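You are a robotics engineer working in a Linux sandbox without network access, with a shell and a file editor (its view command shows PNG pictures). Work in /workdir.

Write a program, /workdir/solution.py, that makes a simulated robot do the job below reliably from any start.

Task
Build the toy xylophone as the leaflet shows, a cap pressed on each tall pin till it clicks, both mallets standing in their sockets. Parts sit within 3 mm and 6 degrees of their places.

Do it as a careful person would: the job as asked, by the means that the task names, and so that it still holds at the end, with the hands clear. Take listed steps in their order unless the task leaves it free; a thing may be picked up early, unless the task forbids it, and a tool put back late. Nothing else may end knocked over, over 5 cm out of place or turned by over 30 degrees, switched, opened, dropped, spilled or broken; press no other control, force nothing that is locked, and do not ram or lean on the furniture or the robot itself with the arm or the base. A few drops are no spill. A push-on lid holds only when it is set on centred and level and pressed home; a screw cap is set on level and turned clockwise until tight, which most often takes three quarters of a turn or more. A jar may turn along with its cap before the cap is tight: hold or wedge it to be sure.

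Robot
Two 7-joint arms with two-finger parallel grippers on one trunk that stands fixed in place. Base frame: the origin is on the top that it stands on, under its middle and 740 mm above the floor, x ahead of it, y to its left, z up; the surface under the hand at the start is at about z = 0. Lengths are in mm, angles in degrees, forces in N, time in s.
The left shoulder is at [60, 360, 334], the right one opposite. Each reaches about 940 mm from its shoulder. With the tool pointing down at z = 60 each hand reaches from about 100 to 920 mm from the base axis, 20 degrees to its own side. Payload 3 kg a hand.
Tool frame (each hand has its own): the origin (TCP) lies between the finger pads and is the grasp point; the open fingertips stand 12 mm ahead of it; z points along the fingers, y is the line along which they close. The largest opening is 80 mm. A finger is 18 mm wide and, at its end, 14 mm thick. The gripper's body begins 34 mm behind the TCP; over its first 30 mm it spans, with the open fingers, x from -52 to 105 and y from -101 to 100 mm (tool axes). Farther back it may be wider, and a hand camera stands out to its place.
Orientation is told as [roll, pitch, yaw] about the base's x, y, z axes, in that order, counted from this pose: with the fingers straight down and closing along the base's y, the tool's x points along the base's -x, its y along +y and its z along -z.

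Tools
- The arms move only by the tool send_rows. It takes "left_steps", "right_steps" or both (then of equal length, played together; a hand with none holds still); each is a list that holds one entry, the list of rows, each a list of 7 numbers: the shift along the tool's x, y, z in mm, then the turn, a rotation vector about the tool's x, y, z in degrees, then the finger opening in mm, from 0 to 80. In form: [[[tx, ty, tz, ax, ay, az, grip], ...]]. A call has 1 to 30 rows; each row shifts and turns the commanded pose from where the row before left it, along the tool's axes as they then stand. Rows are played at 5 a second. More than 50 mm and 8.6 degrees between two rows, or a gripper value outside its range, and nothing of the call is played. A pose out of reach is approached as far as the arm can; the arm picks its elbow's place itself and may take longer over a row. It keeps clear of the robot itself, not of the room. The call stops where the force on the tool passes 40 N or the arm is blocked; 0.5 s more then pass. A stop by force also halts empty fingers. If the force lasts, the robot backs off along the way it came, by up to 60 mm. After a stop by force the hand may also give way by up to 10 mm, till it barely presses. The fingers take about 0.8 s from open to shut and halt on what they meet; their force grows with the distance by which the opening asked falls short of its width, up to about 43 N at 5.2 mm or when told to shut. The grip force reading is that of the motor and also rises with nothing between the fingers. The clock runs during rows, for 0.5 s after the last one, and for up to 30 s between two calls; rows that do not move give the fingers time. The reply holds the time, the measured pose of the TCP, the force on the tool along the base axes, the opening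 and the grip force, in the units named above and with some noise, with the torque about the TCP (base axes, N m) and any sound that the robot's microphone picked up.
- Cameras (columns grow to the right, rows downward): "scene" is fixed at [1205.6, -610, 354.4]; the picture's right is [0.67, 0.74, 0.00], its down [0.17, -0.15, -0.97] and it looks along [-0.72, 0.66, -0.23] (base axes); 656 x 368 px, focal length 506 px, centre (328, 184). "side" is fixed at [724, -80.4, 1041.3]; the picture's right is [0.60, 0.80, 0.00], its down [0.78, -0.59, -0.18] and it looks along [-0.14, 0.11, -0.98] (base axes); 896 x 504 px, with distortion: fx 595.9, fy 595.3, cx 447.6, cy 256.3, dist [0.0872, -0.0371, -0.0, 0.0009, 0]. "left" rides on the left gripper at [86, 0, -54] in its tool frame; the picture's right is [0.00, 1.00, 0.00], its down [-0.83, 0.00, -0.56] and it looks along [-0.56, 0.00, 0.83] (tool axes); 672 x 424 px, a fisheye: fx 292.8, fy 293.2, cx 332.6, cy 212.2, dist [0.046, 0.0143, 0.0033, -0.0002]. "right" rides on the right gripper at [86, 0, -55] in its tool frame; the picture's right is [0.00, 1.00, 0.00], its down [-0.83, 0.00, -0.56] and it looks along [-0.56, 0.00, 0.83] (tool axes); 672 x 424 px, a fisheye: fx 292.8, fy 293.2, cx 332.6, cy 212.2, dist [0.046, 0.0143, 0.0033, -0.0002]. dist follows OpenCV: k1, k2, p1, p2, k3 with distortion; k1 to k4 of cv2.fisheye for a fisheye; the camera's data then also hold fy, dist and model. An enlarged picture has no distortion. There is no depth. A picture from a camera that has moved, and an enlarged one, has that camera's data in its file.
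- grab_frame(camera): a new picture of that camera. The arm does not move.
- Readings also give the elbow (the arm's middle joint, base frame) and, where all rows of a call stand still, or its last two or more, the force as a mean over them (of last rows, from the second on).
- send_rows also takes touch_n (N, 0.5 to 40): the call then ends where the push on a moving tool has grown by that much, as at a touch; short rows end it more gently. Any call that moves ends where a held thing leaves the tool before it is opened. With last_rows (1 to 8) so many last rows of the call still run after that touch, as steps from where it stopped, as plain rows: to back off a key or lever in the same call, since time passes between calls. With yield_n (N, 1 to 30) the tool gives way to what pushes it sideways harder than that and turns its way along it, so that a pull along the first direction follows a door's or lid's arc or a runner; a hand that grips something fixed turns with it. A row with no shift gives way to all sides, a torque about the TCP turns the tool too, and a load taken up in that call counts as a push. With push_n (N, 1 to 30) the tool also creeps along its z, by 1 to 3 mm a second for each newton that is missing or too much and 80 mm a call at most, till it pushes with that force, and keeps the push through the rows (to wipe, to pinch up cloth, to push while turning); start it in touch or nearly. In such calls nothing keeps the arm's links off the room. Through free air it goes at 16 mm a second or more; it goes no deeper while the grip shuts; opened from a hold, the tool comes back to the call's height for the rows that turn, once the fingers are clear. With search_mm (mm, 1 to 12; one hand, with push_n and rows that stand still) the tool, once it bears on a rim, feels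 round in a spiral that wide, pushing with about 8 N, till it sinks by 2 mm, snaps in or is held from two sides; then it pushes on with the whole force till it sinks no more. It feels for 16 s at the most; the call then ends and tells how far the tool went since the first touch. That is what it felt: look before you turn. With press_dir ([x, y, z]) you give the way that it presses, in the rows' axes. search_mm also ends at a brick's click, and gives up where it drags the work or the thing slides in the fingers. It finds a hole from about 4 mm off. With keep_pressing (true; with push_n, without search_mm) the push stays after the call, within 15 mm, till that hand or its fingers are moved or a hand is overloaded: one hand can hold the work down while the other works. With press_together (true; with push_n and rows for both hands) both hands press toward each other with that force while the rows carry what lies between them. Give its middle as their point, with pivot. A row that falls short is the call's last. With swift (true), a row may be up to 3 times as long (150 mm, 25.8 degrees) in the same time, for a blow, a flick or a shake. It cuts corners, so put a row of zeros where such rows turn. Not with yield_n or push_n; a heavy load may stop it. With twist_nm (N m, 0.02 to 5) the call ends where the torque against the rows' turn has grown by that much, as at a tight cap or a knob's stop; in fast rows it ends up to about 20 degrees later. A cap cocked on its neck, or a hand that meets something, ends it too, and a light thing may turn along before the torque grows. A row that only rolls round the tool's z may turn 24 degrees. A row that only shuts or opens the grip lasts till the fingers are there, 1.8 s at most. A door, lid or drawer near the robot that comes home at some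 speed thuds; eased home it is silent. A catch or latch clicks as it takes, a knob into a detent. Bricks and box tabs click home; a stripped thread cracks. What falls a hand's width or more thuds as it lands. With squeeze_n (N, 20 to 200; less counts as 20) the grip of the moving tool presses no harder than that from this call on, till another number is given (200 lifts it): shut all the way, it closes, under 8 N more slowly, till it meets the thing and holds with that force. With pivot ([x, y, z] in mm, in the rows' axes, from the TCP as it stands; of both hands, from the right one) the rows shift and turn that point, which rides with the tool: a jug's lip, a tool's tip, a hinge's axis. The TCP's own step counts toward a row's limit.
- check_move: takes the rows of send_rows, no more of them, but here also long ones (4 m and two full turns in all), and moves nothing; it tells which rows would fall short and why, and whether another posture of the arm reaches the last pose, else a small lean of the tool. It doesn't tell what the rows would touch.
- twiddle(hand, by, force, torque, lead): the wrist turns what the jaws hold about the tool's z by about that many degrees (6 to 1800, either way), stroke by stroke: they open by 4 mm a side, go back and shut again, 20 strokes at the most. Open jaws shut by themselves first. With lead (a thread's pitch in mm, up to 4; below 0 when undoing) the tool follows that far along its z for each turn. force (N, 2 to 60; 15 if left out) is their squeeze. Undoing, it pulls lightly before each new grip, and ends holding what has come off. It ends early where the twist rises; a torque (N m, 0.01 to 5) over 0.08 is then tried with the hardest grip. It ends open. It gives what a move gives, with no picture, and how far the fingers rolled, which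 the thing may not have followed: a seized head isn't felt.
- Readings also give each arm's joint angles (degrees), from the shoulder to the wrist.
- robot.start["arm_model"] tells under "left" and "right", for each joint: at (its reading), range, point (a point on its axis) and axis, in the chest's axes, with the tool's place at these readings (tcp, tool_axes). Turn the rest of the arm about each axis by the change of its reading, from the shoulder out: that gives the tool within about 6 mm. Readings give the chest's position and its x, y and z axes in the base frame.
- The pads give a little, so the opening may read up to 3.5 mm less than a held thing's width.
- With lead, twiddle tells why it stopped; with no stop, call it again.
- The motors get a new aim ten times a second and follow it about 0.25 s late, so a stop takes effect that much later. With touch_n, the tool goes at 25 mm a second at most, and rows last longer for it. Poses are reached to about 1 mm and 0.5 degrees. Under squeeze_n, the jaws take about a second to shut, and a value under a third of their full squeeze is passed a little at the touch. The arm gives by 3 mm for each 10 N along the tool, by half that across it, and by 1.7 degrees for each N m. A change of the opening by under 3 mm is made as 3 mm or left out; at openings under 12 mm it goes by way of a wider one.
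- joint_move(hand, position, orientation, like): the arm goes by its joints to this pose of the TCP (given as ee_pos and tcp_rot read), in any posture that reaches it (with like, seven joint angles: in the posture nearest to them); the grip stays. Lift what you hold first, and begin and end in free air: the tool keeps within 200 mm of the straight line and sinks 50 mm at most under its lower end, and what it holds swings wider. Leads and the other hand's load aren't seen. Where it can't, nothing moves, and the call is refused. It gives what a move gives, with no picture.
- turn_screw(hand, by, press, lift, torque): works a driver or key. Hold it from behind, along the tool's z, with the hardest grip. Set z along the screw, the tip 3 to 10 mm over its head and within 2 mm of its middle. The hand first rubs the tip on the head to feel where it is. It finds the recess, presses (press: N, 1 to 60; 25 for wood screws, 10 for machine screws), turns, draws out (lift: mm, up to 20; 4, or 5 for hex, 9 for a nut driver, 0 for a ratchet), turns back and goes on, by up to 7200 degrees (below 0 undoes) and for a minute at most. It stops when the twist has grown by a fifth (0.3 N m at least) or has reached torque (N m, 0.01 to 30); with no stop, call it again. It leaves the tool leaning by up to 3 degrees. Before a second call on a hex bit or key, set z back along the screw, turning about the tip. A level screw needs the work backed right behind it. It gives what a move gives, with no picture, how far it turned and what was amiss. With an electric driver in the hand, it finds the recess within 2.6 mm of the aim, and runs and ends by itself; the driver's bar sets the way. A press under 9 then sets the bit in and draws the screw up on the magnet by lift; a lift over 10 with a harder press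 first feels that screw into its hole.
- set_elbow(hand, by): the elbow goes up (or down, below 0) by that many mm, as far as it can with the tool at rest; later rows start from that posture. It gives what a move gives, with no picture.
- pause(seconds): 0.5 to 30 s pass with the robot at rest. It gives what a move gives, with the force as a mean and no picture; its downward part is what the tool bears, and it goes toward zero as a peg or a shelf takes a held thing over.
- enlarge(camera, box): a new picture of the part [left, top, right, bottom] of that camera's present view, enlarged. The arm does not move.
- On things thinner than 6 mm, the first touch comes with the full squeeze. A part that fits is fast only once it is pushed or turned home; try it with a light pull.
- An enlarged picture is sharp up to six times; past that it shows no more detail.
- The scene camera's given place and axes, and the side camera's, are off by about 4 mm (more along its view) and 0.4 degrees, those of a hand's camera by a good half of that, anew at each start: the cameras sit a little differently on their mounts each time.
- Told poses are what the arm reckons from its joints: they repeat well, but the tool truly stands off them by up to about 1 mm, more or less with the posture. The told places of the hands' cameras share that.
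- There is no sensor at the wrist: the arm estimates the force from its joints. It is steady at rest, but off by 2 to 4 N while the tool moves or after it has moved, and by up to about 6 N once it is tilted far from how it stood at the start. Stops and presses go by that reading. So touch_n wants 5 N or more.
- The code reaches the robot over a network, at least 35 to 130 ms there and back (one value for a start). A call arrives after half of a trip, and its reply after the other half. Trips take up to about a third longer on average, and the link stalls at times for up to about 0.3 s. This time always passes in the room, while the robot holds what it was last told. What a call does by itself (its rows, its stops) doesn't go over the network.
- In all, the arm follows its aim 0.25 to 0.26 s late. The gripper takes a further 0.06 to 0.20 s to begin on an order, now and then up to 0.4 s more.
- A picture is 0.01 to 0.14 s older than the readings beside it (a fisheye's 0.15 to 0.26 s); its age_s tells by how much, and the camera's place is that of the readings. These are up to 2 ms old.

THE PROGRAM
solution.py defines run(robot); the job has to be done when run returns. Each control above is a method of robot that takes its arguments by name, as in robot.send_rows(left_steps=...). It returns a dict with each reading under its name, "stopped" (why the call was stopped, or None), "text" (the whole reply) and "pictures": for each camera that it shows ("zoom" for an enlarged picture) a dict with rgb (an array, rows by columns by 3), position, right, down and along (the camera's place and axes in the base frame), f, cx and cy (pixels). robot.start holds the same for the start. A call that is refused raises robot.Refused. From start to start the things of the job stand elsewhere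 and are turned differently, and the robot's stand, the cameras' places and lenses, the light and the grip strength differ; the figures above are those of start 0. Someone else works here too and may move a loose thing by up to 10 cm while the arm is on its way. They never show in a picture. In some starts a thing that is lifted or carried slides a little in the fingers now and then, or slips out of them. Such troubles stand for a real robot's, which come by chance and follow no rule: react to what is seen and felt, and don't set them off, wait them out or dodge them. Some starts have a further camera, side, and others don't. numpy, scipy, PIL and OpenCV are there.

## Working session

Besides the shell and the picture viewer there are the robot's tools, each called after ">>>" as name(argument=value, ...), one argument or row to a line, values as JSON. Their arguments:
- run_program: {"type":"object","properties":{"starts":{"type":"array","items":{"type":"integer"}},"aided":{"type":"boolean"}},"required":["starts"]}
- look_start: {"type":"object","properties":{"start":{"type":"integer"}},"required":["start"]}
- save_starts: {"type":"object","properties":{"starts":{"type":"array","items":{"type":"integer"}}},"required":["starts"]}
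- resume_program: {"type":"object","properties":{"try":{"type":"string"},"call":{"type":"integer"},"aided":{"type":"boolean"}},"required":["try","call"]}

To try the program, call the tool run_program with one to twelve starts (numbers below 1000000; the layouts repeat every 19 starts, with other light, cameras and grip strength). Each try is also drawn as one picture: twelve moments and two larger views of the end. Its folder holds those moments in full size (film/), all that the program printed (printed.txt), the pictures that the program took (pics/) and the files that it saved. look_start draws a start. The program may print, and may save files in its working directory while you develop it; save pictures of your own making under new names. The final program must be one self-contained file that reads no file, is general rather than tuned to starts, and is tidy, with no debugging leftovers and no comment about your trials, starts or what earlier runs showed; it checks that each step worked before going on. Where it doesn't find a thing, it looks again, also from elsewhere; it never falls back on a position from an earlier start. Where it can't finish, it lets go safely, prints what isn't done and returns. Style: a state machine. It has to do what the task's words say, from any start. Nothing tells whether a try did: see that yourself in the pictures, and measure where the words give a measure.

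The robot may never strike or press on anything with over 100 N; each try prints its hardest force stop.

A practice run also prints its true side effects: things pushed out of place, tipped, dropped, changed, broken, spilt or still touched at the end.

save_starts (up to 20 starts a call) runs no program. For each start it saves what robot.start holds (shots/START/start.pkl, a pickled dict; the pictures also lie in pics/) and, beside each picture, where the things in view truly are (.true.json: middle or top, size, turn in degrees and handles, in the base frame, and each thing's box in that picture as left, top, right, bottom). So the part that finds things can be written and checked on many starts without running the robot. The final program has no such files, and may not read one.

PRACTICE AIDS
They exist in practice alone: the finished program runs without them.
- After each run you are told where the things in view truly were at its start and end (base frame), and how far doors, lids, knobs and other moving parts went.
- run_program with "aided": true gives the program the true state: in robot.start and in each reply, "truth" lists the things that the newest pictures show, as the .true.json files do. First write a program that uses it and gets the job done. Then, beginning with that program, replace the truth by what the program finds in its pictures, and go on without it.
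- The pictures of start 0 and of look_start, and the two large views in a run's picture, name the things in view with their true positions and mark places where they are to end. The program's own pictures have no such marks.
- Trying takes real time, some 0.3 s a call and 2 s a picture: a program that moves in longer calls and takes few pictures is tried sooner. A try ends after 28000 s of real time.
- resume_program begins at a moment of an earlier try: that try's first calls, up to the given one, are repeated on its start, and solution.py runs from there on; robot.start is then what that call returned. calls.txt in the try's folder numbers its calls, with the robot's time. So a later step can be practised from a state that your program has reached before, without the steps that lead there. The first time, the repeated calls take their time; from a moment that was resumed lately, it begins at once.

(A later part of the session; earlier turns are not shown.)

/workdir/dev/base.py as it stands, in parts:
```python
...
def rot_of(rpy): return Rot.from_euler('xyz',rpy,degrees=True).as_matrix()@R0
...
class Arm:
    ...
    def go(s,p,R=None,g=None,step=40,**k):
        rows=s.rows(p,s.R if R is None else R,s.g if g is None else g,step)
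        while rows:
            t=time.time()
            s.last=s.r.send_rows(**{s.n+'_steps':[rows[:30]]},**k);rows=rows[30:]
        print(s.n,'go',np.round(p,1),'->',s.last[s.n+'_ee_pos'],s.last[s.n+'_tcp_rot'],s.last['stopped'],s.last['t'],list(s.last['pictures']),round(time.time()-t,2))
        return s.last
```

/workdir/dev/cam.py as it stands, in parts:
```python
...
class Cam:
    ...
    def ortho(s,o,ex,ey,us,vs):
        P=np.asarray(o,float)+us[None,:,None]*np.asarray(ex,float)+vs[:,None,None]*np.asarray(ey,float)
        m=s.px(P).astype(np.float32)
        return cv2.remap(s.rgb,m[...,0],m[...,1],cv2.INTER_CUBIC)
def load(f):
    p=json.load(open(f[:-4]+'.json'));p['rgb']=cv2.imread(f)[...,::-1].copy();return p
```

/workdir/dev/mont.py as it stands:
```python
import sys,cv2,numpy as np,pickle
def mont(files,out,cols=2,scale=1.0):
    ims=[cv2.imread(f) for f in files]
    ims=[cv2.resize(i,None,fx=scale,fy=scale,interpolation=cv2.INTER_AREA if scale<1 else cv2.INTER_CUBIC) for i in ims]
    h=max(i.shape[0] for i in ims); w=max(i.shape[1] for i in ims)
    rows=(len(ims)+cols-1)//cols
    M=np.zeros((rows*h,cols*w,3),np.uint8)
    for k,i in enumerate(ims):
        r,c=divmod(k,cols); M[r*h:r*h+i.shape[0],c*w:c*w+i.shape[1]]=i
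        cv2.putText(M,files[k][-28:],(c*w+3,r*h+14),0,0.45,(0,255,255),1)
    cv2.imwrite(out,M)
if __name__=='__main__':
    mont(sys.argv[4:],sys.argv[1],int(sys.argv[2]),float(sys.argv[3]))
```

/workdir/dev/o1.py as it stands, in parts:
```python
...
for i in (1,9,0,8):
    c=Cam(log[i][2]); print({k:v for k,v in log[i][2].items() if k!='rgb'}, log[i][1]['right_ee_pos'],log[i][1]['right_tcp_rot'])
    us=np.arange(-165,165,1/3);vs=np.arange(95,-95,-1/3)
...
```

```bash
cd /workdir; cat > dev/o2.py <<'E'
import sys,glob;sys.path.insert(0,'dev')
from cam import *
v=pickle.load(open('dev/fit_zoom.pkl','rb'))
def cam(p):
    c=Cam(p);c.pos=c.pos+c.A.T@np.array([v['tx'],v['ty'],v['tz']]);c.A=Rot.from_rotvec(np.radians([v['rx'],v['ry'],v['rz']])).as_matrix().T@c.A
    c.cx+=v['dcx'];c.cy+=v['dcy'];return c
a=np.radians(v['yaw']);ex=np.array([np.cos(a),np.sin(a),0]);ey=np.array([-np.sin(a),np.cos(a),0]);o=np.array([v['fx'],v['fy'],0])
hh=[41.4,39.1,36.9,35.8,33.8,31.9,30.1,29.3]
rows=[]
for n,xc,side in ((4,-111,1),(10,-37,1),(15,37,1),(20,111,1),(33+1,-111,-1),(39,-37,-1),(45,37,-1),(50,111,-1)):
    c=cam(load(f'runs/004_start0/pics/{n:03d}_zoom.png'))
    ims=[]
    for k in range(8):
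        x=(k-3.5)*37.5
        if abs(x-xc)>25: continue
        y=side*hh[k]
        us=np.arange(-8,8,1/14);vs=np.arange(56,24,-1/14)
        # vertical plane through pin, facing the camera
        P=o+ex*x+ey*y;d=P-c.pos;d[2]=0;d/=np.linalg.norm(d);e=np.cross(d,[0,0,1.]); 
        im=c.ortho(P,e,[0,0,1],us,vs)
        for u in (-3,0,3): cv2.line(im,(int((u+8)*14),0),(int((u+8)*14),448),(0,255,0) if u else (255,0,0))
        for z in range(25,56,5): cv2.putText(im,'-%d'%z,(0,int((56-z)*14)+3),0,.35,(255,255,255))
        cv2.putText(im,f'{k} e.ex={e@ex:.2f} e.ey={e@ey:.2f}',(20,12),0,.4,(255,255,0))
        ims.append(im)
    rows.append(np.hstack(ims))
cv2.imwrite('v/a.png',np.vstack([np.hstack(rows[:4]),np.hstack(rows[4:])])[...,::-1])
E
python3 dev/o2.py; python3 dev/mont.py v/b.png 3 0.9 runs/004_start0/pics/{011_zoom,044_zoom,051_zoom,022_zoom,112_zoom,121_right}.png
```

```text
(no output)
```

View /workdir/v/a.png

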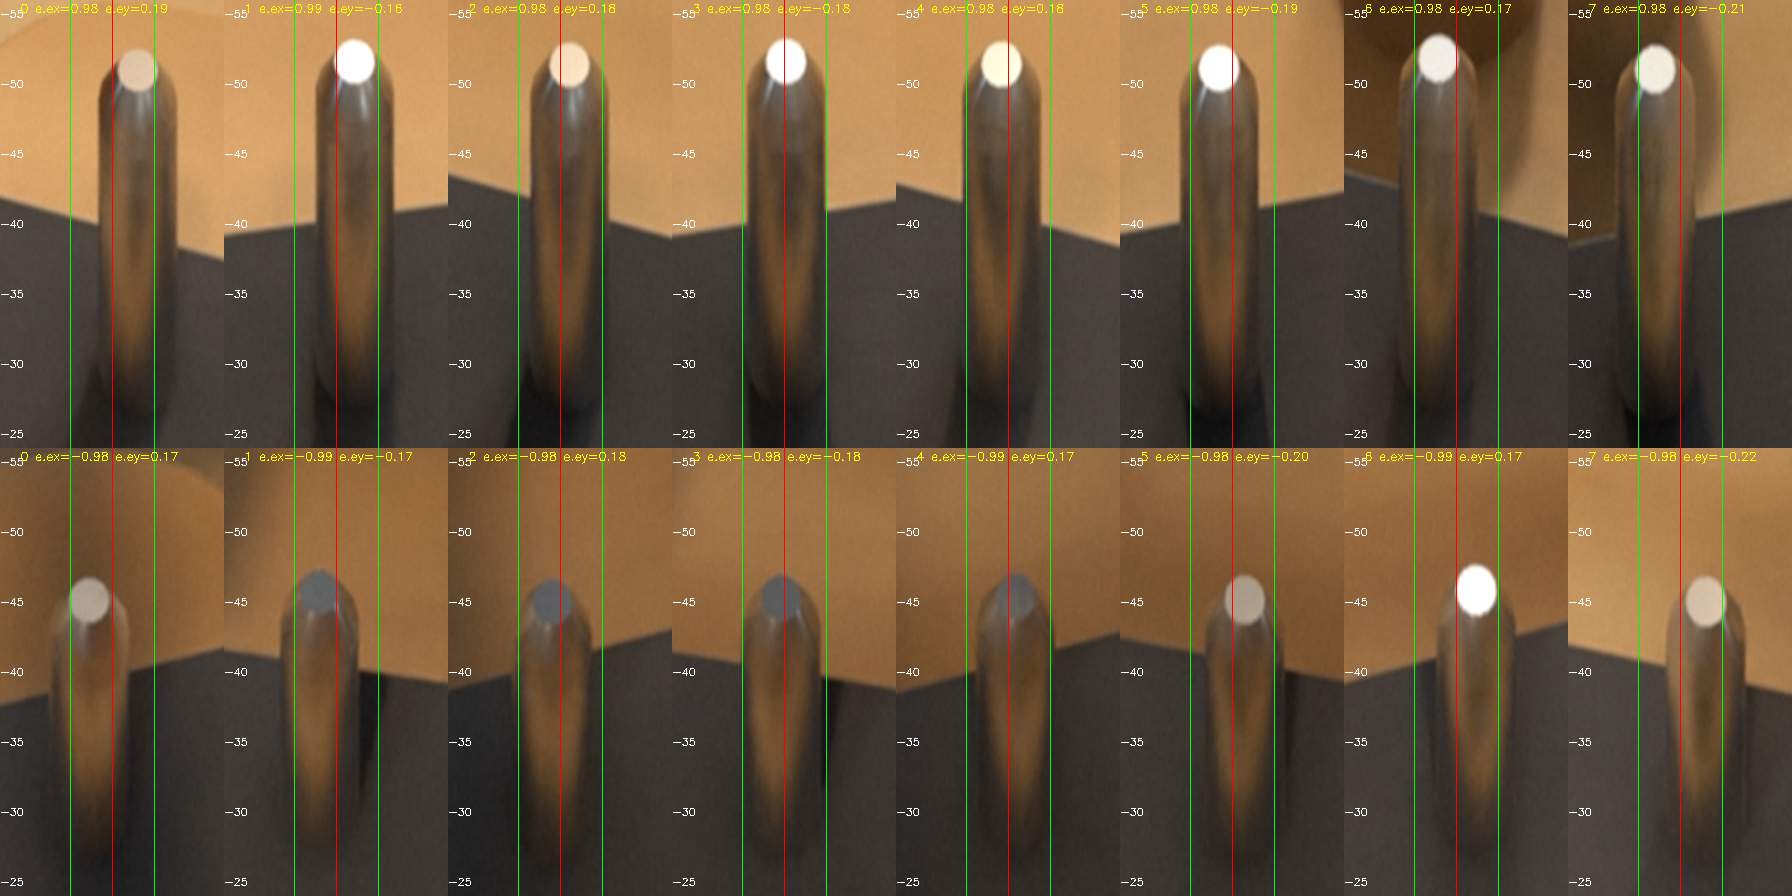

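View /workdir/v/b.png

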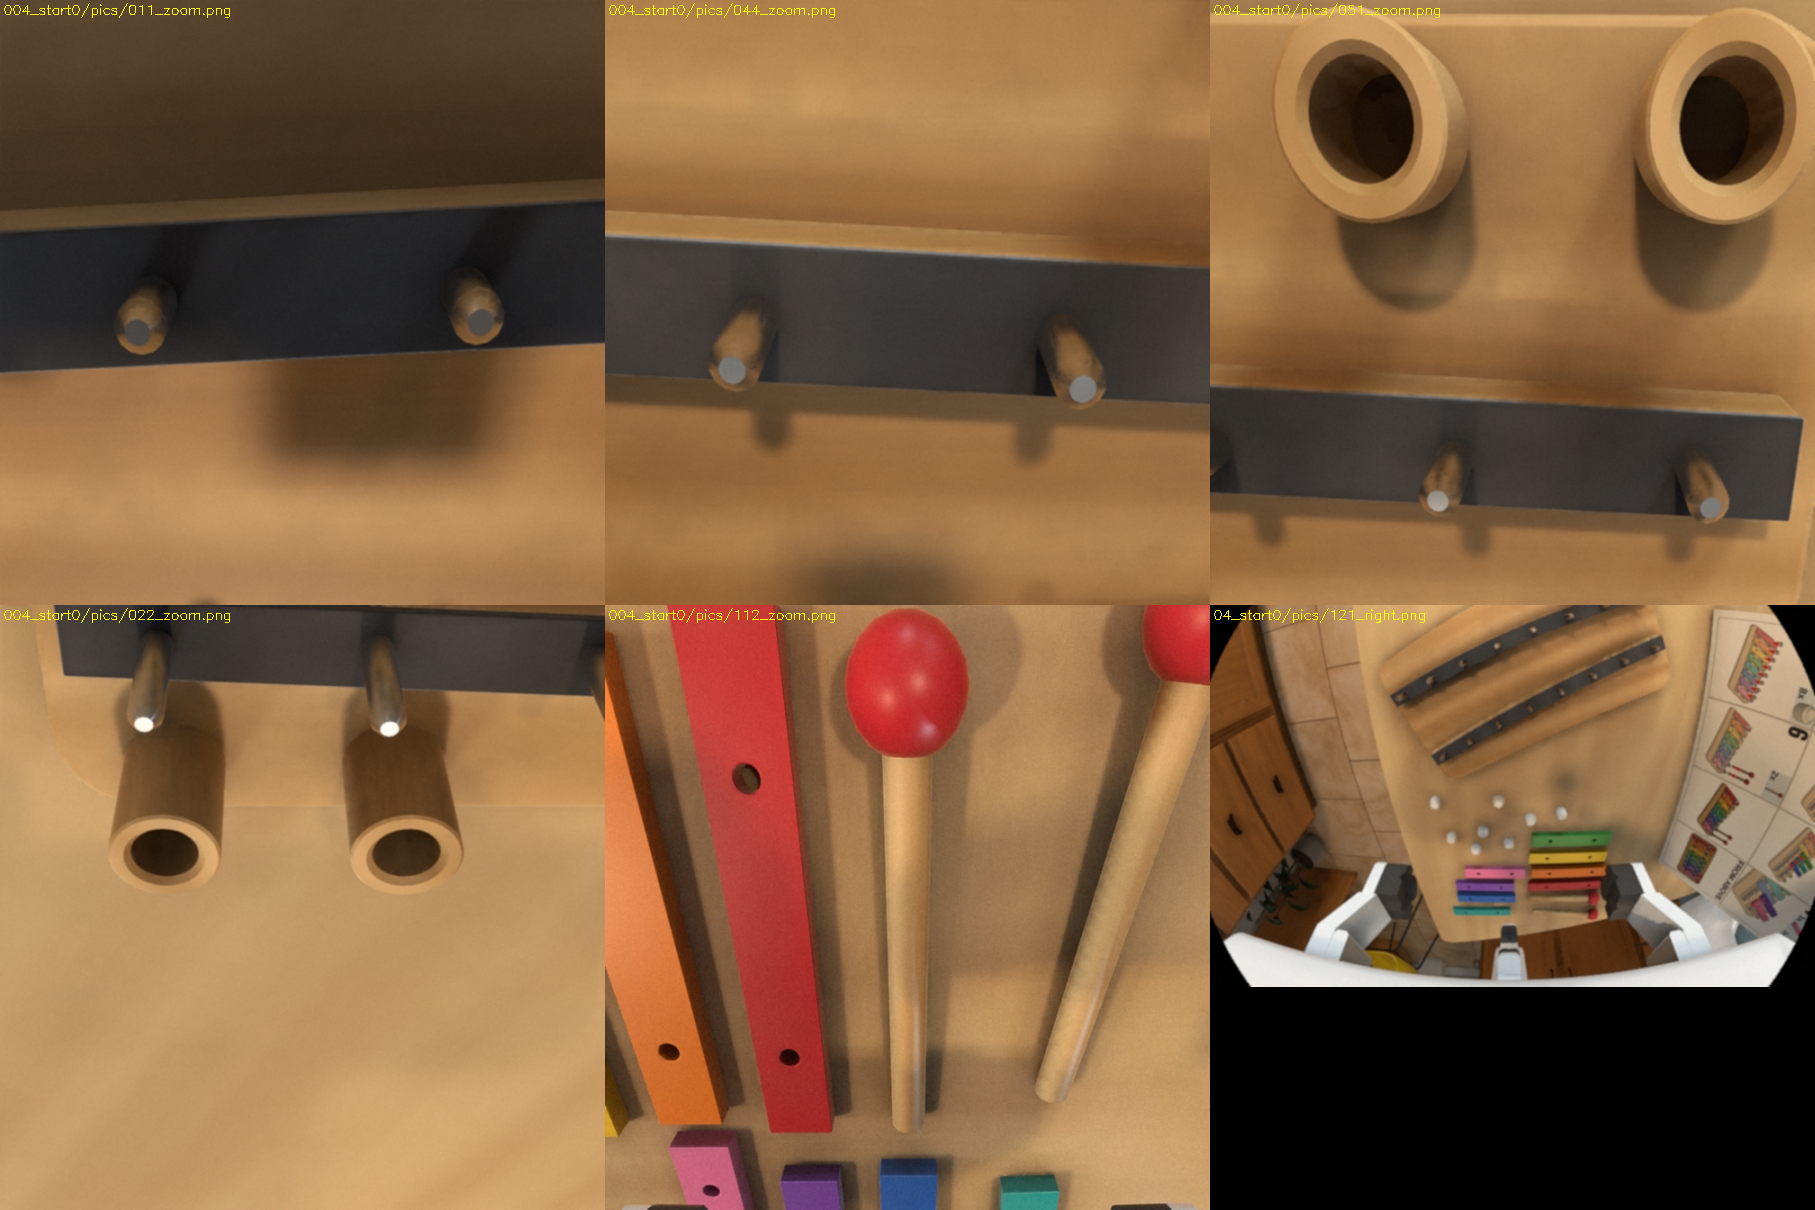

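```bash
cd /workdir; cat > dev/o3.py <<'E'
import sys,glob;sys.path.insert(0,'dev')
from cam import *
from scipy.ndimage import gaussian_filter1d
B=[(85,450,190,-90,150),(89,450,150,-90,142),(92,460,110,-90,134),(95,460,70,-90,130),(99,618,283,-88,123),(102,605,230,-90,116),(105,605,190,-90,109),(109,585,150,-90,106),(112,451,230,-90,148)]
ims=[];S=8
for n,x,y,yaw,L in B:
    c=Cam(load(f'runs/004_start0/pics/{n:03d}_zoom.png'))
    a=np.radians(yaw+90);ex=np.array([np.cos(a),np.sin(a),0]);ey=np.array([-np.sin(a),np.cos(a),0])
    us=np.arange(-85,85,1/S);vs=np.arange(-16,16,1/S)
    im=c.ortho([x,y,10],ex,ey,us,vs)
    if n<112:
        f=im.astype(float);ref=np.median(f[100:150,600:760].reshape(-1,3),0)
        d=np.linalg.norm(f-ref,axis=2)
        out=[]
        for s in(-1,1):
            i=int((s*.276*L+85)*S);w=d[128-56:128+56,i-56:i+56]
            m=(w>np.percentile(w,95)*.4).astype(np.uint8)
            cs,_=cv2.findContours(m,0,1);cc=max(cs,key=cv2.contourArea);(u,v),(e1,e2),_=cv2.fitEllipse(cv2.convexHull(cc))
            out+= [(i-56+u)/S-85,(128-56+v)/S-16,e1/S,e2/S]
        g=np.linalg.norm(np.gradient(gaussian_filter1d(f[100:156].mean(0),2,axis=0),axis=0),axis=1)
        e=[us[j+np.argmax(g[j:j+80])] for j in (int((85-L/2)*S)-40,int((85+L/2)*S)-40)]
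        g=np.linalg.norm(np.gradient(gaussian_filter1d(f[:,600:760].mean(1),2,axis=0),axis=0),axis=1)
        w=vs[128+np.argmax(g[128:])]-vs[np.argmax(g[:128])]
        print(L,np.round(out,2),'half',round((out[4]-out[0])/2,2),'ends',np.round(e,2),'len',round(e[1]-e[0],2),'ratio',round((out[4]-out[0])/2/(e[1]-e[0]),4),'w',w)
    for u in range(-80,81,10): cv2.putText(im,'|%d'%u,(int((u+85)*S)-1,10),0,.4,(255,255,255))
    ims.append(im)
cv2.imwrite('v/a.png',np.vstack([ims[0],ims[2],ims[7],ims[8]])[...,::-1])
E
python3 dev/o3.py
```

```text
150 [-40.89  -0.15   6.19   6.51  39.5   -0.06   6.47   6.68] half 40.2 ends [-73.88  71.88] len 145.75 ratio 0.2758 w 22.25
142 [-3.847e+01 -3.000e-02  6.220e+00  6.480e+00  3.720e+01  1.100e-01
  6.390e+00  6.550e+00] half 37.84 ends [-73.75  67.88] len 141.62 ratio 0.2671 w 22.25
134 [-36.28   0.16   6.34   6.48  35.09   0.32   6.37   6.53] half 35.68 ends [-65.25  64.  ] len 129.25 ratio 0.2761 w 22.25
130 [-35.26  -0.14   6.27   6.54  34.21   0.05   6.44   6.59] half 34.74 ends [-63.5   62.25] len 125.75 ratio 0.2763 w 22.125
123 [-33.56  -0.61   6.54   6.62  31.89   0.09   6.47   6.7 ] half 32.73 ends [-60.12  58.25] len 118.38 ratio 0.2765 w 22.25
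116 [-31.59   0.08   6.43   6.52  30.23   0.22   6.45   6.6 ] half 30.91 ends [-56.62  55.12] len 111.75 ratio 0.2766 w 22.375
109 [-30.12  -0.2    6.22   6.53  28.24  -0.05   6.45   6.57] half 29.18 ends [-53.75  51.88] len 105.62 ratio 0.2763 w 22.25
106 [-2.908e+01 -1.100e-01  6.370e+00  6.420e+00  2.750e+01 -1.000e-02
  6.400e+00  6.490e+00] half 28.29 ends [-52.12  50.38] len 102.5 ratio 0.276 w 22.125
```

View /workdir/v/a.png

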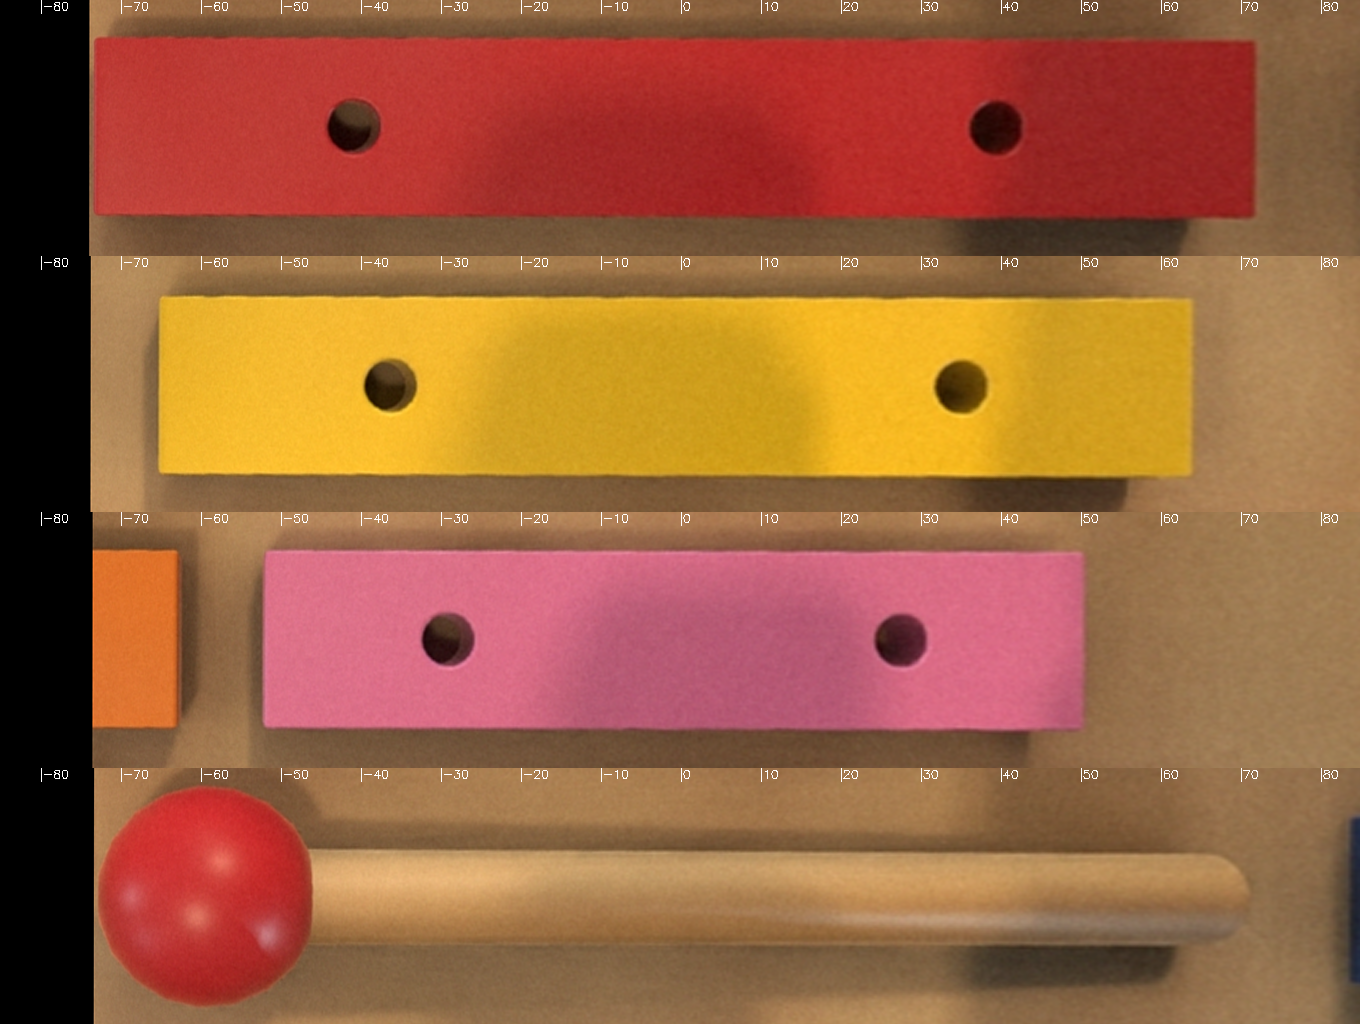

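```bash
cd /workdir; cat dev/base.py > solution.py; cat >> solution.py <<'E'
def run(robot):
    L=Arm(robot,'left');R=Arm(robot,'right')
    log=[]
    def shot(a,box=None,cam=None,tag=''):
        z=robot.enlarge(camera=cam or a.n,box=box) if box else robot.grab_frame(camera=cam or a.n)
        p=list(z['pictures'].values())[0]
        log.append((a.n,{k:v for k,v in a.last.items() if k not in('pictures','truth')},p,tag,box))
    def at(a,p,Rm=None,g=None):
        a.go(p,Rm,g); a.last=robot.pause(seconds=0.5)
    sc=robot.start['pictures']['scene']
    def sbox(P,h):
        q=np.array([sc['right'],sc['down'],sc['along']])@(np.array(P)-sc['position']);u,v=sc['cx']+sc['f']*q[0]/q[2],sc['cy']+sc['f']*q[1]/q[2]
        return [int(u-h*1.78),int(v-h),int(u+h*1.78),int(v+h)]
    shot(R,[150,270,270,380]);shot(R,[400,270,520,380])
    at(R,[720,-330,200],rot_of([0,0,60]),26)
    shot(R,sbox([720,-330,280],105),'scene');shot(R,sbox([720,-330,225],45),'scene')
    at(R,[720,-330,200],rot_of([0,0,-30]),26)
    shot(R,sbox([720,-330,280],105),'scene');shot(R,sbox([720,-330,225],45),'scene')
    pickle.dump(log,open('log.pkl','wb'))
E
```

```text
(no output)
```

>>> run_program(
  starts=[0],
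)

```text
start 0: the program ran to its end; ended at 8 s after 10 calls; force stops 0; side effects: none; picture: runs/005_start0/film.png
truly, at the start (base frame, mm): xylophone frame middle [539.0, -184.0, 26.0], turned -153.0 degrees; red xylophone bar middle [450.0, 190.0, 5.0], turned -90.0 degrees; orange xylophone bar middle [450.0, 150.0, 5.0], turned -90.0 degrees; yellow xylophone bar middle [460.0, 110.0, 5.0], turned -90.0 degrees; green xylophone bar middle [460.0, 70.0, 5.0], turned -90.0 degrees; teal xylophone bar middle [618.0, 283.0, 5.0], turned -88.0 degrees; blue xylophone bar middle [605.0, 230.0, 5.0], turned -90.0 degrees; purple xylophone bar middle [605.0, 190.0, 5.0], turned -90.0 degrees; pink xylophone bar middle [585.0, 150.0, 5.0], turned -90.0 degrees; xylophone mallet middle [451.0, 230.0, 10.0], turned -90.0 degrees; xylophone mallet middle [437.0, 289.0, 10.0], turned -96.0 degrees; pin cap middle [650.0, 65.0, 8.0], turned -160.0 degrees; pin cap middle [665.0, -2.0, 8.0], turned -17.0 degrees; pin cap middle [575.0, -5.0, 8.0], turned -44.0 degrees; pin cap middle [561.0, 76.0, 8.0], turned -152.0 degrees; pin cap middle [600.0, 51.0, 8.0], turned 104.0 degrees
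truly, at the end (base frame, mm): xylophone frame middle [539.0, -184.0, 26.0], turned -153.0 degrees; red xylophone bar middle [450.0, 190.0, 5.0], turned -90.0 degrees; orange xylophone bar middle [450.0, 150.0, 5.0], turned -90.0 degrees; yellow xylophone bar middle [460.0, 110.0, 5.0], turned -90.0 degrees; green xylophone bar middle [460.0, 70.0, 5.0], turned -90.0 degrees; teal xylophone bar middle [618.0, 283.0, 5.0], turned -88.0 degrees; blue xylophone bar middle [605.0, 230.0, 5.0], turned -90.0 degrees; purple xylophone bar middle [605.0, 190.0, 5.0], turned -90.0 degrees; pink xylophone bar middle [585.0, 150.0, 5.0], turned -90.0 degrees; xylophone mallet middle [451.0, 230.0, 10.0], turned -90.0 degrees; xylophone mallet middle [437.0, 289.0, 10.0], turned -96.0 degrees; pin cap middle [650.0, 65.0, 8.0], turned -160.0 degrees; pin cap middle [665.0, -2.0, 8.0], turned -17.0 degrees; pin cap middle [575.0, -5.0, 8.0], turned -44.0 degrees; pin cap middle [561.0, 76.0, 8.0], turned -152.0 degrees; pin cap middle [600.0, 51.0, 8.0], turned 104.0 degrees
right go [ 720 -330  200] -> [719.5, -330.5, 199.4] [0.2, -0.1, 60.0] None 2.4 [] 1.64
right go [ 720 -330  200] -> [719.4, -330.2, 199.6] [-0.2, 0.2, -30.3] None 6.5 [] 2.21
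```

```bash
cd /workdir; cat > dev/o4.py <<'E'
import sys,glob;sys.path.insert(0,'dev')
from cam import *
from base import *
log=pickle.load(open(sorted(glob.glob('runs/*/log.pkl'))[-1],'rb'))
ims=[]
for i,(n,r,p,tag,box) in enumerate(log):
    if i<2: ims.append(cv2.resize(p['rgb'],(600,600)));continue
    c=Cam(p);R=rot_of(r['right_tcp_rot']);P=np.array(r['right_ee_pos'])
    e=R[:,0] if i<4 else R[:,1]
    h=130 if i%2==0 else 45;S=300/h;z0=-230 if i%2==0 else -70
    im=c.ortho(P,e,R[:,2],np.arange(600)/S-h,np.arange(600)/S+z0)
    st=20 if i%2==0 else 10
    for u in range(-120,121,st): cv2.putText(im,'|%d'%u,(int((u+h)*S)-1,595),0,.4,(0,255,255));cv2.line(im,(int((u+h)*S),0),(int((u+h)*S),600),(0,120,0))
    for z in range(-220,31,st): cv2.putText(im,'%d'%z,(0,int((z-z0)*S)),0,.4,(0,255,255));cv2.line(im,(0,int((z-z0)*S)),(600,int((z-z0)*S)),(0,120,0))
    ims.append(im)
cv2.imwrite('v/a.png',np.vstack([np.hstack(ims[0::2]),np.hstack(ims[1::2])])[...,::-1])
E
python3 dev/o4.py
```

```text
(no output)
```

View /workdir/v/a.png

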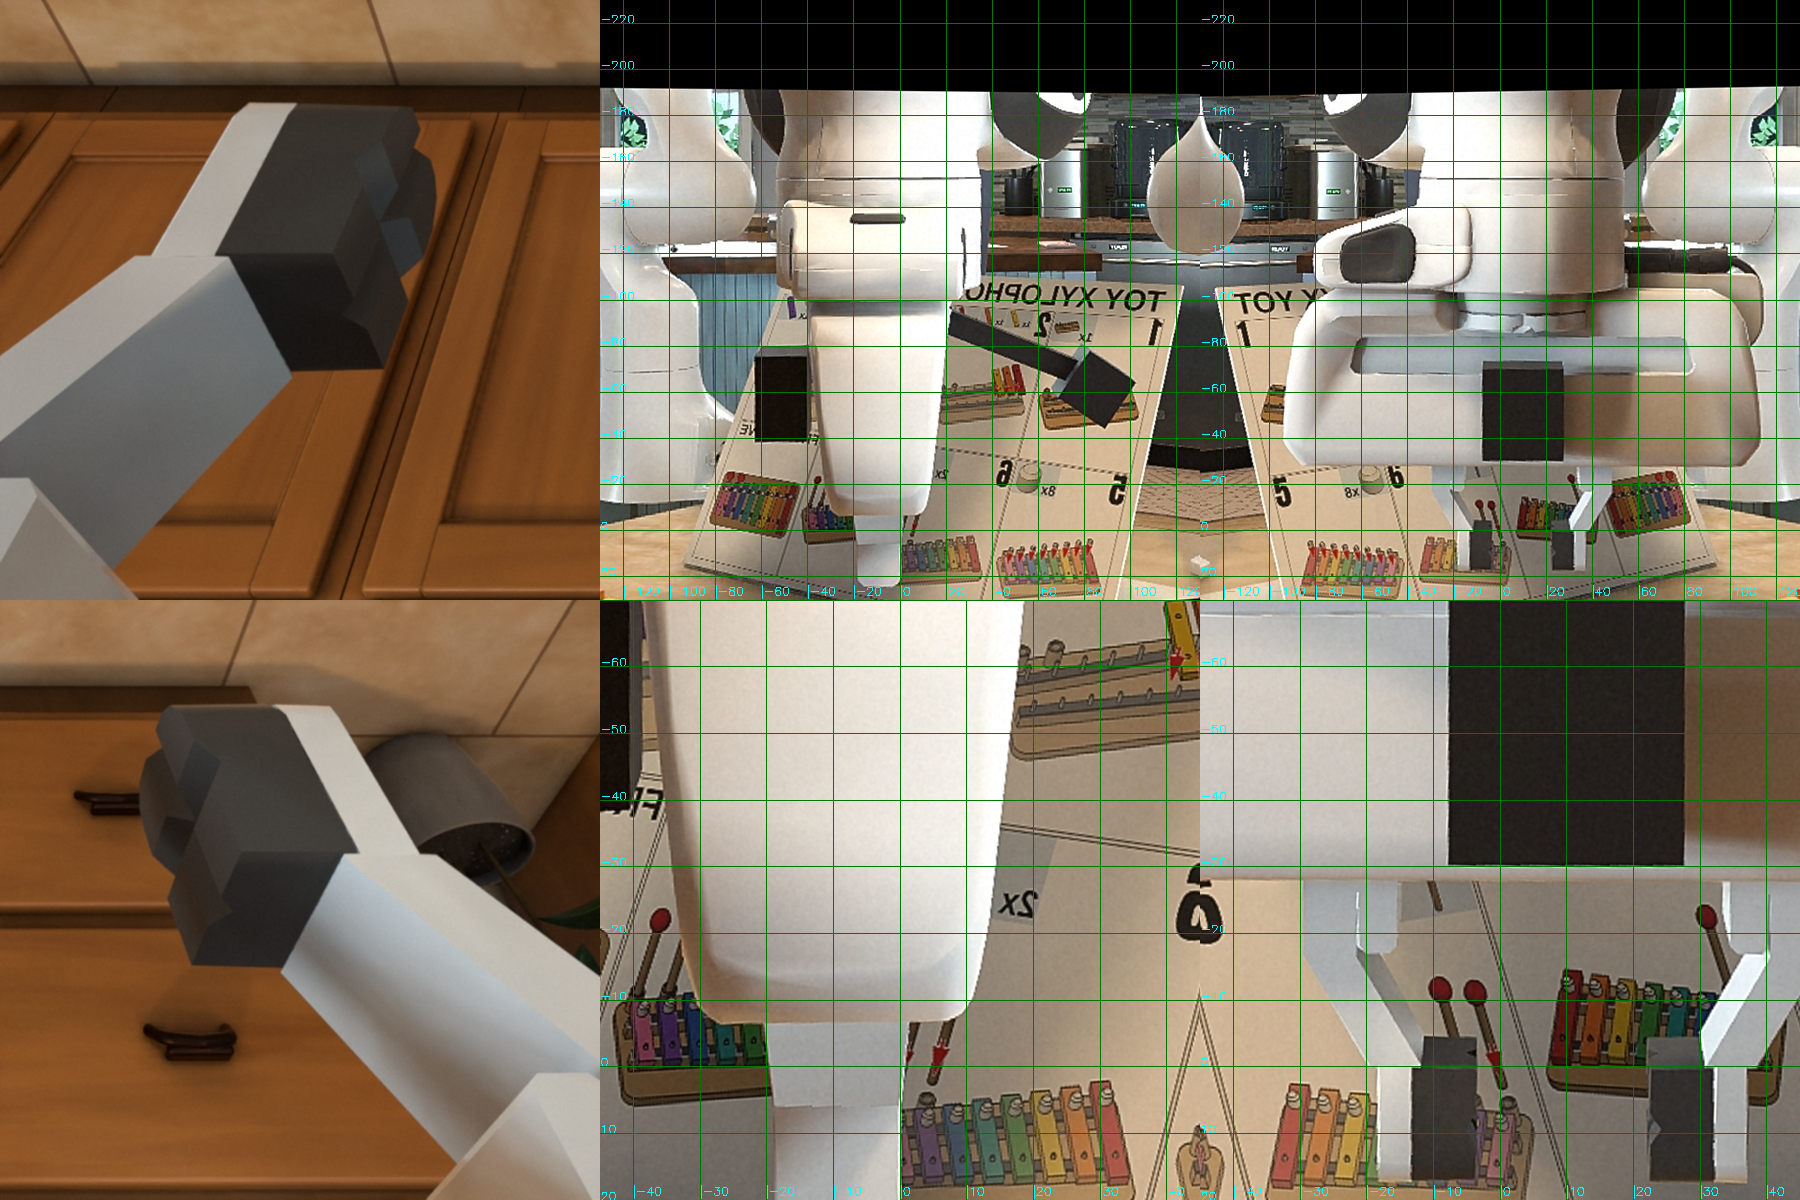

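```bash
cd /workdir; cat dev/base.py > solution.py; cat >> solution.py <<'E'
def run(robot):
    L=Arm(robot,'left');R=Arm(robot,'right')
    def show(tag,r,a=R):
        n=a.n;print(tag,'err',np.round(np.array(r[n+'_ee_pos'])-a.p,2),r[n+'_tcp_rot'],'F',r[n+'_force'],r[n+'_grip_width'],r[n+'_grasp_force'],r['stopped'],r['t'])
    R.go([560,-430,60],rot_of([0,0,30]),30)
    for i in range(3): show('pause',robot.pause(seconds=.5))
    for i in range(4):
        r=robot.pause(seconds=.5);e=np.array([560,-430,60])-r['right_ee_pos']
        Rm=rot_of(r['right_tcp_rot']); 
        R.go(R.p+e,rot_of([0,0,30])@Rm.T@R.R)
    for d in ([.3,0,0],[.3,0,0],[.3,0,0],[-.3,0,0],[-.3,0,0],[-.3,0,0],[0,.3,0],[0,.3,0],[0,-.3,0],[0,-.3,0],[0,0,-20],[0,0,20],[0,0,-5],[0,0,-5],[0,0,-5],[0,0,-5],[0,0,-5],[0,0,-5]):
        R.p0=R.p.copy();r=robot.send_rows(right_steps=[R.rows(R.p+d,R.R,30)]);show(str(d),r)
    r=robot.send_rows(right_steps=[R.rows(R.p+[0,0,-25],R.R,30,2)],touch_n=6);show('touch',r);print(r['text'])
    show('pause',robot.pause(seconds=.5))
    r=robot.send_rows(right_steps=[[[0,0,0,0,0,0,30]]*2]);show('zero',r);print(r['text'])
    r=robot.send_rows(right_steps=[[[0,0,-10,0,0,0,30]]]);show('up10',r)
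    r=robot.send_rows(right_steps=[[[0,0,0,0,0,0,30]]*10],push_n=10);show('push',r);print(r['text'][:60],r['text'][-300:])
    r=robot.send_rows(right_steps=[[[0,0,0,0,0,0,30]]*2]);show('zero',r)
    r=robot.send_rows(right_steps=[[[0,0,-10,0,0,0,30]]]);show('up10',r)
    r=robot.check_move(right_steps=[[[0,0,-100,0,0,0,30],[-400,0,0,0,0,0,30]]]);print(r)
    r=robot.check_move(right_steps=[[[0,0,-100,0,0,0,30],[0,0,0,0,0,170,30]]]);print(r)
    r=robot.check_move(right_steps=[[[0,0,-100,0,0,0,30]]]);print(r)
    r=robot.send_rows(right_steps=[[[0,0,-40,0,0,0,30]]*4+[[0,0,0,0,0,24,30]]*3]);show('roll',r)
    r=robot.joint_move(hand='right',position=[500,-450,350],orientation=[0,0,90]);show('jm',r)
    r=robot.send_rows(right_steps=[[[0,0,0,0,0,0,0]]]);show('shut',r)
    r=robot.send_rows(right_steps=[[[0,0,0,0,0,0,14]]]);show('14',r)
    r=robot.send_rows(right_steps=[[[0,0,0,0,0,0,26]]]);show('26',r)
E
```

```text
(no output)
```

>>> run_program(
  starts=[0],
)

```text
start 0: the program ran to its end; ended at 44 s after 45 calls; force stops 0; side effects: none; picture: runs/006_start0/film.png
truly, at the start (base frame, mm): xylophone frame middle [539.0, -184.0, 26.0], turned -153.0 degrees; red xylophone bar middle [450.0, 190.0, 5.0], turned -90.0 degrees; orange xylophone bar middle [450.0, 150.0, 5.0], turned -90.0 degrees; yellow xylophone bar middle [460.0, 110.0, 5.0], turned -90.0 degrees; green xylophone bar middle [460.0, 70.0, 5.0], turned -90.0 degrees; teal xylophone bar middle [618.0, 283.0, 5.0], turned -88.0 degrees; blue xylophone bar middle [605.0, 230.0, 5.0], turned -90.0 degrees; purple xylophone bar middle [605.0, 190.0, 5.0], turned -90.0 degrees; pink xylophone bar middle [585.0, 150.0, 5.0], turned -90.0 degrees; xylophone mallet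 middle [451.0, 230.0, 10.0], turned -90.0 degrees; xylophone mallet middle [437.0, 289.0, 10.0], turned -96.0 degrees; pin cap middle [650.0, 65.0, 8.0], turned -160.0 degrees; pin cap middle [665.0, -2.0, 8.0], turned -17.0 degrees; pin cap middle [575.0, -5.0, 8.0], turned -44.0 degrees; pin cap middle [561.0, 76.0, 8.0], turned -152.0 degrees; pin cap middle [600.0, 51.0, 8.0], turned 104.0 degrees
truly, at the end (base frame, mm): xylophone frame middle [539.0, -184.0, 26.0], turned -153.0 degrees; red xylophone bar middle [450.0, 190.0, 5.0], turned -90.0 degrees; orange xylophone bar middle [450.0, 150.0, 5.0], turned -90.0 degrees; yellow xylophone bar middle [460.0, 110.0, 5.0], turned -90.0 degrees; green xylophone bar middle [460.0, 70.0, 5.0], turned -90.0 degrees; teal xylophone bar middle [618.0, 283.0, 5.0], turned -88.0 degrees; blue xylophone bar middle [605.0, 230.0, 5.0], turned -90.0 degrees; purple xylophone bar middle [605.0, 190.0, 5.0], turned -90.0 degrees; pink xylophone bar middle [585.0, 150.0, 5.0], turned -90.0 degrees; xylophone mallet middle [451.0, 230.0, 10.0], turned -90.0 degrees; xylophone mallet middle [437.0, 289.0, 10.0], turned -96.0 degrees; pin cap middle [650.0, 65.0, 8.0], turned -160.0 degrees; pin cap middle [665.0, -2.0, 8.0], turned -17.0 degrees; pin cap middle [575.0, -5.0, 8.0], turned -44.0 degrees; pin cap middle [561.0, 76.0, 8.0], turned -152.0 degrees; pin cap middle [600.0, 51.0, 8.0], turned 104.0 degrees
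 6.5] [0.0, 0.0, 29.8] F [0.1, -0.5, 2.2] 30.0 0.2 None 31.1
t: 31.1
left_ee_pos: [523.6, 237.1, 349.9]
left_tcp_rot: [0.0, 0.0, 0.0]
left_force: [0.7, 0.0, -0.4]
left_mean force: [0.69, -0.02, -0.37]
left_ft_torque: [0.0, 0.14, -0.05]
left_grip_width: 79.9
left_grasp_force: 0.0
left_joint angles: [7.7, -12.5, 6.8, 129.8, 1.7, 62.6, 13.5]
left_elbow: [70.0, 349.1, 660.1]
right_ee_pos: [560.6, -429.6, 11.8]
right_tcp_rot: [0.0, 0.0, 29.8]
right_force: [0.1, -0.5, 2.2]
right_mean force: [0.28, -0.58, 2.06]
right_ft_torque: [0.22, 0.25, 0.21]
right_grip_width: 30.0
right_grasp_force: 0.2
right_joint angles: [-6.2, 30.4, -1.3, 133.4, 2.3, 16.2, -39.4]
right_elbow: [290.0, -387.1, 564.9]
right joints allow a turn about the tool's z of: [200.0, -210.0]
chest position: [-0.0, -0.1, 334.0]
chest axes: [[1.0, 0.0, 0.0], [0.0, 1.0, 0.0], [0.0, 0.0, 1.0]]
up10 err [-0.6 -0.2 16.2] [0.0, 0.0, 29.9] F [1.1, -0.6, 0.9] 30.0 0.1 None 31.9
push err [-0.3  0.3  6.6] [0.0, 0.1, 29.9] F [-1.2, -0.2, 9.2] 30.2 0.8 None 34.4
t: 34.4
left_ee_pos: [523.6, 237.1, 349.9]
left_tcp_rot: [0. ight_grasp_force: 0.8
right_joint angles: [-6.3, 30.4, -1.3, 133.4, 2.3, 16.3, -39.4]
right_elbow: [290.1, -387.0, 564.8]
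right joints allow a turn about the tool's z of: [200.0, -210.0]
chest position: [-0.0, -0.1, 334.0]
chest axes: [[1.0, 0.0, 0.0001], [0.0, 1.0, -0.0001], [-0.0001, 0.0001, 1.0]]
zero err [-0.3  0.3  6.6] [0.0, 0.1, 29.9] F [-1.0, -0.1, 9.3] 30.2 0.7 None 35.4
up10 err [-0.8 -0.1 13.6] [0.0, 0.0, 29.9] F [2.0, -0.1, 0.0] 30.0 0.2 None 36.1
{'stopped': None, 'text': 'right hand would fall short: row 2 (row 2: the arm is stretched; short by 53.0 mm and 0.0 degrees; no clear posture reaches the last pose from here)', 'right hand would fall short': 'row 2 (row 2: the arm is stretched; short by 53.0 mm and 0.0 degrees; no clear posture reaches the last pose from here)', 'pictures': {}}
{'stopped': None, 'text': 'every row is in reach', 'every row is in reach': '', 'pictures': {}}
{'stopped': None, 'text': 'every row is in reach', 'every row is in reach': '', 'pictures': {}}
roll err [ -0.4   0.3 174.1] [-0.2, 0.3, -42.3] F [2.0, 0.2, 1.6] 30.0 0.0 None 38.3
jm err [-60.4 -20.6 344.7] [-0.1, 0.2, 90.0] F [2.9, 1.9, 2.6] 30.0 0.0 None 41.2
shut err [-60.5 -20.7 344.7] [-0.1, 0.2, 90.0] F [3.0, 1.8, 2.6] 0.0 31.9 None 42.4
14 err [-60.5 -20.7 344.7] [-0.1, 0.2, 90.0] F [3.2, 1.7, 2.7] 13.9 0.1 None 43.3
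26 err [-60.5 -20.7 344.6] [-0.1, 0.2, 90.0] F [2.9, 1.7, 2.5] 25.9 0.1 None 44.3
```

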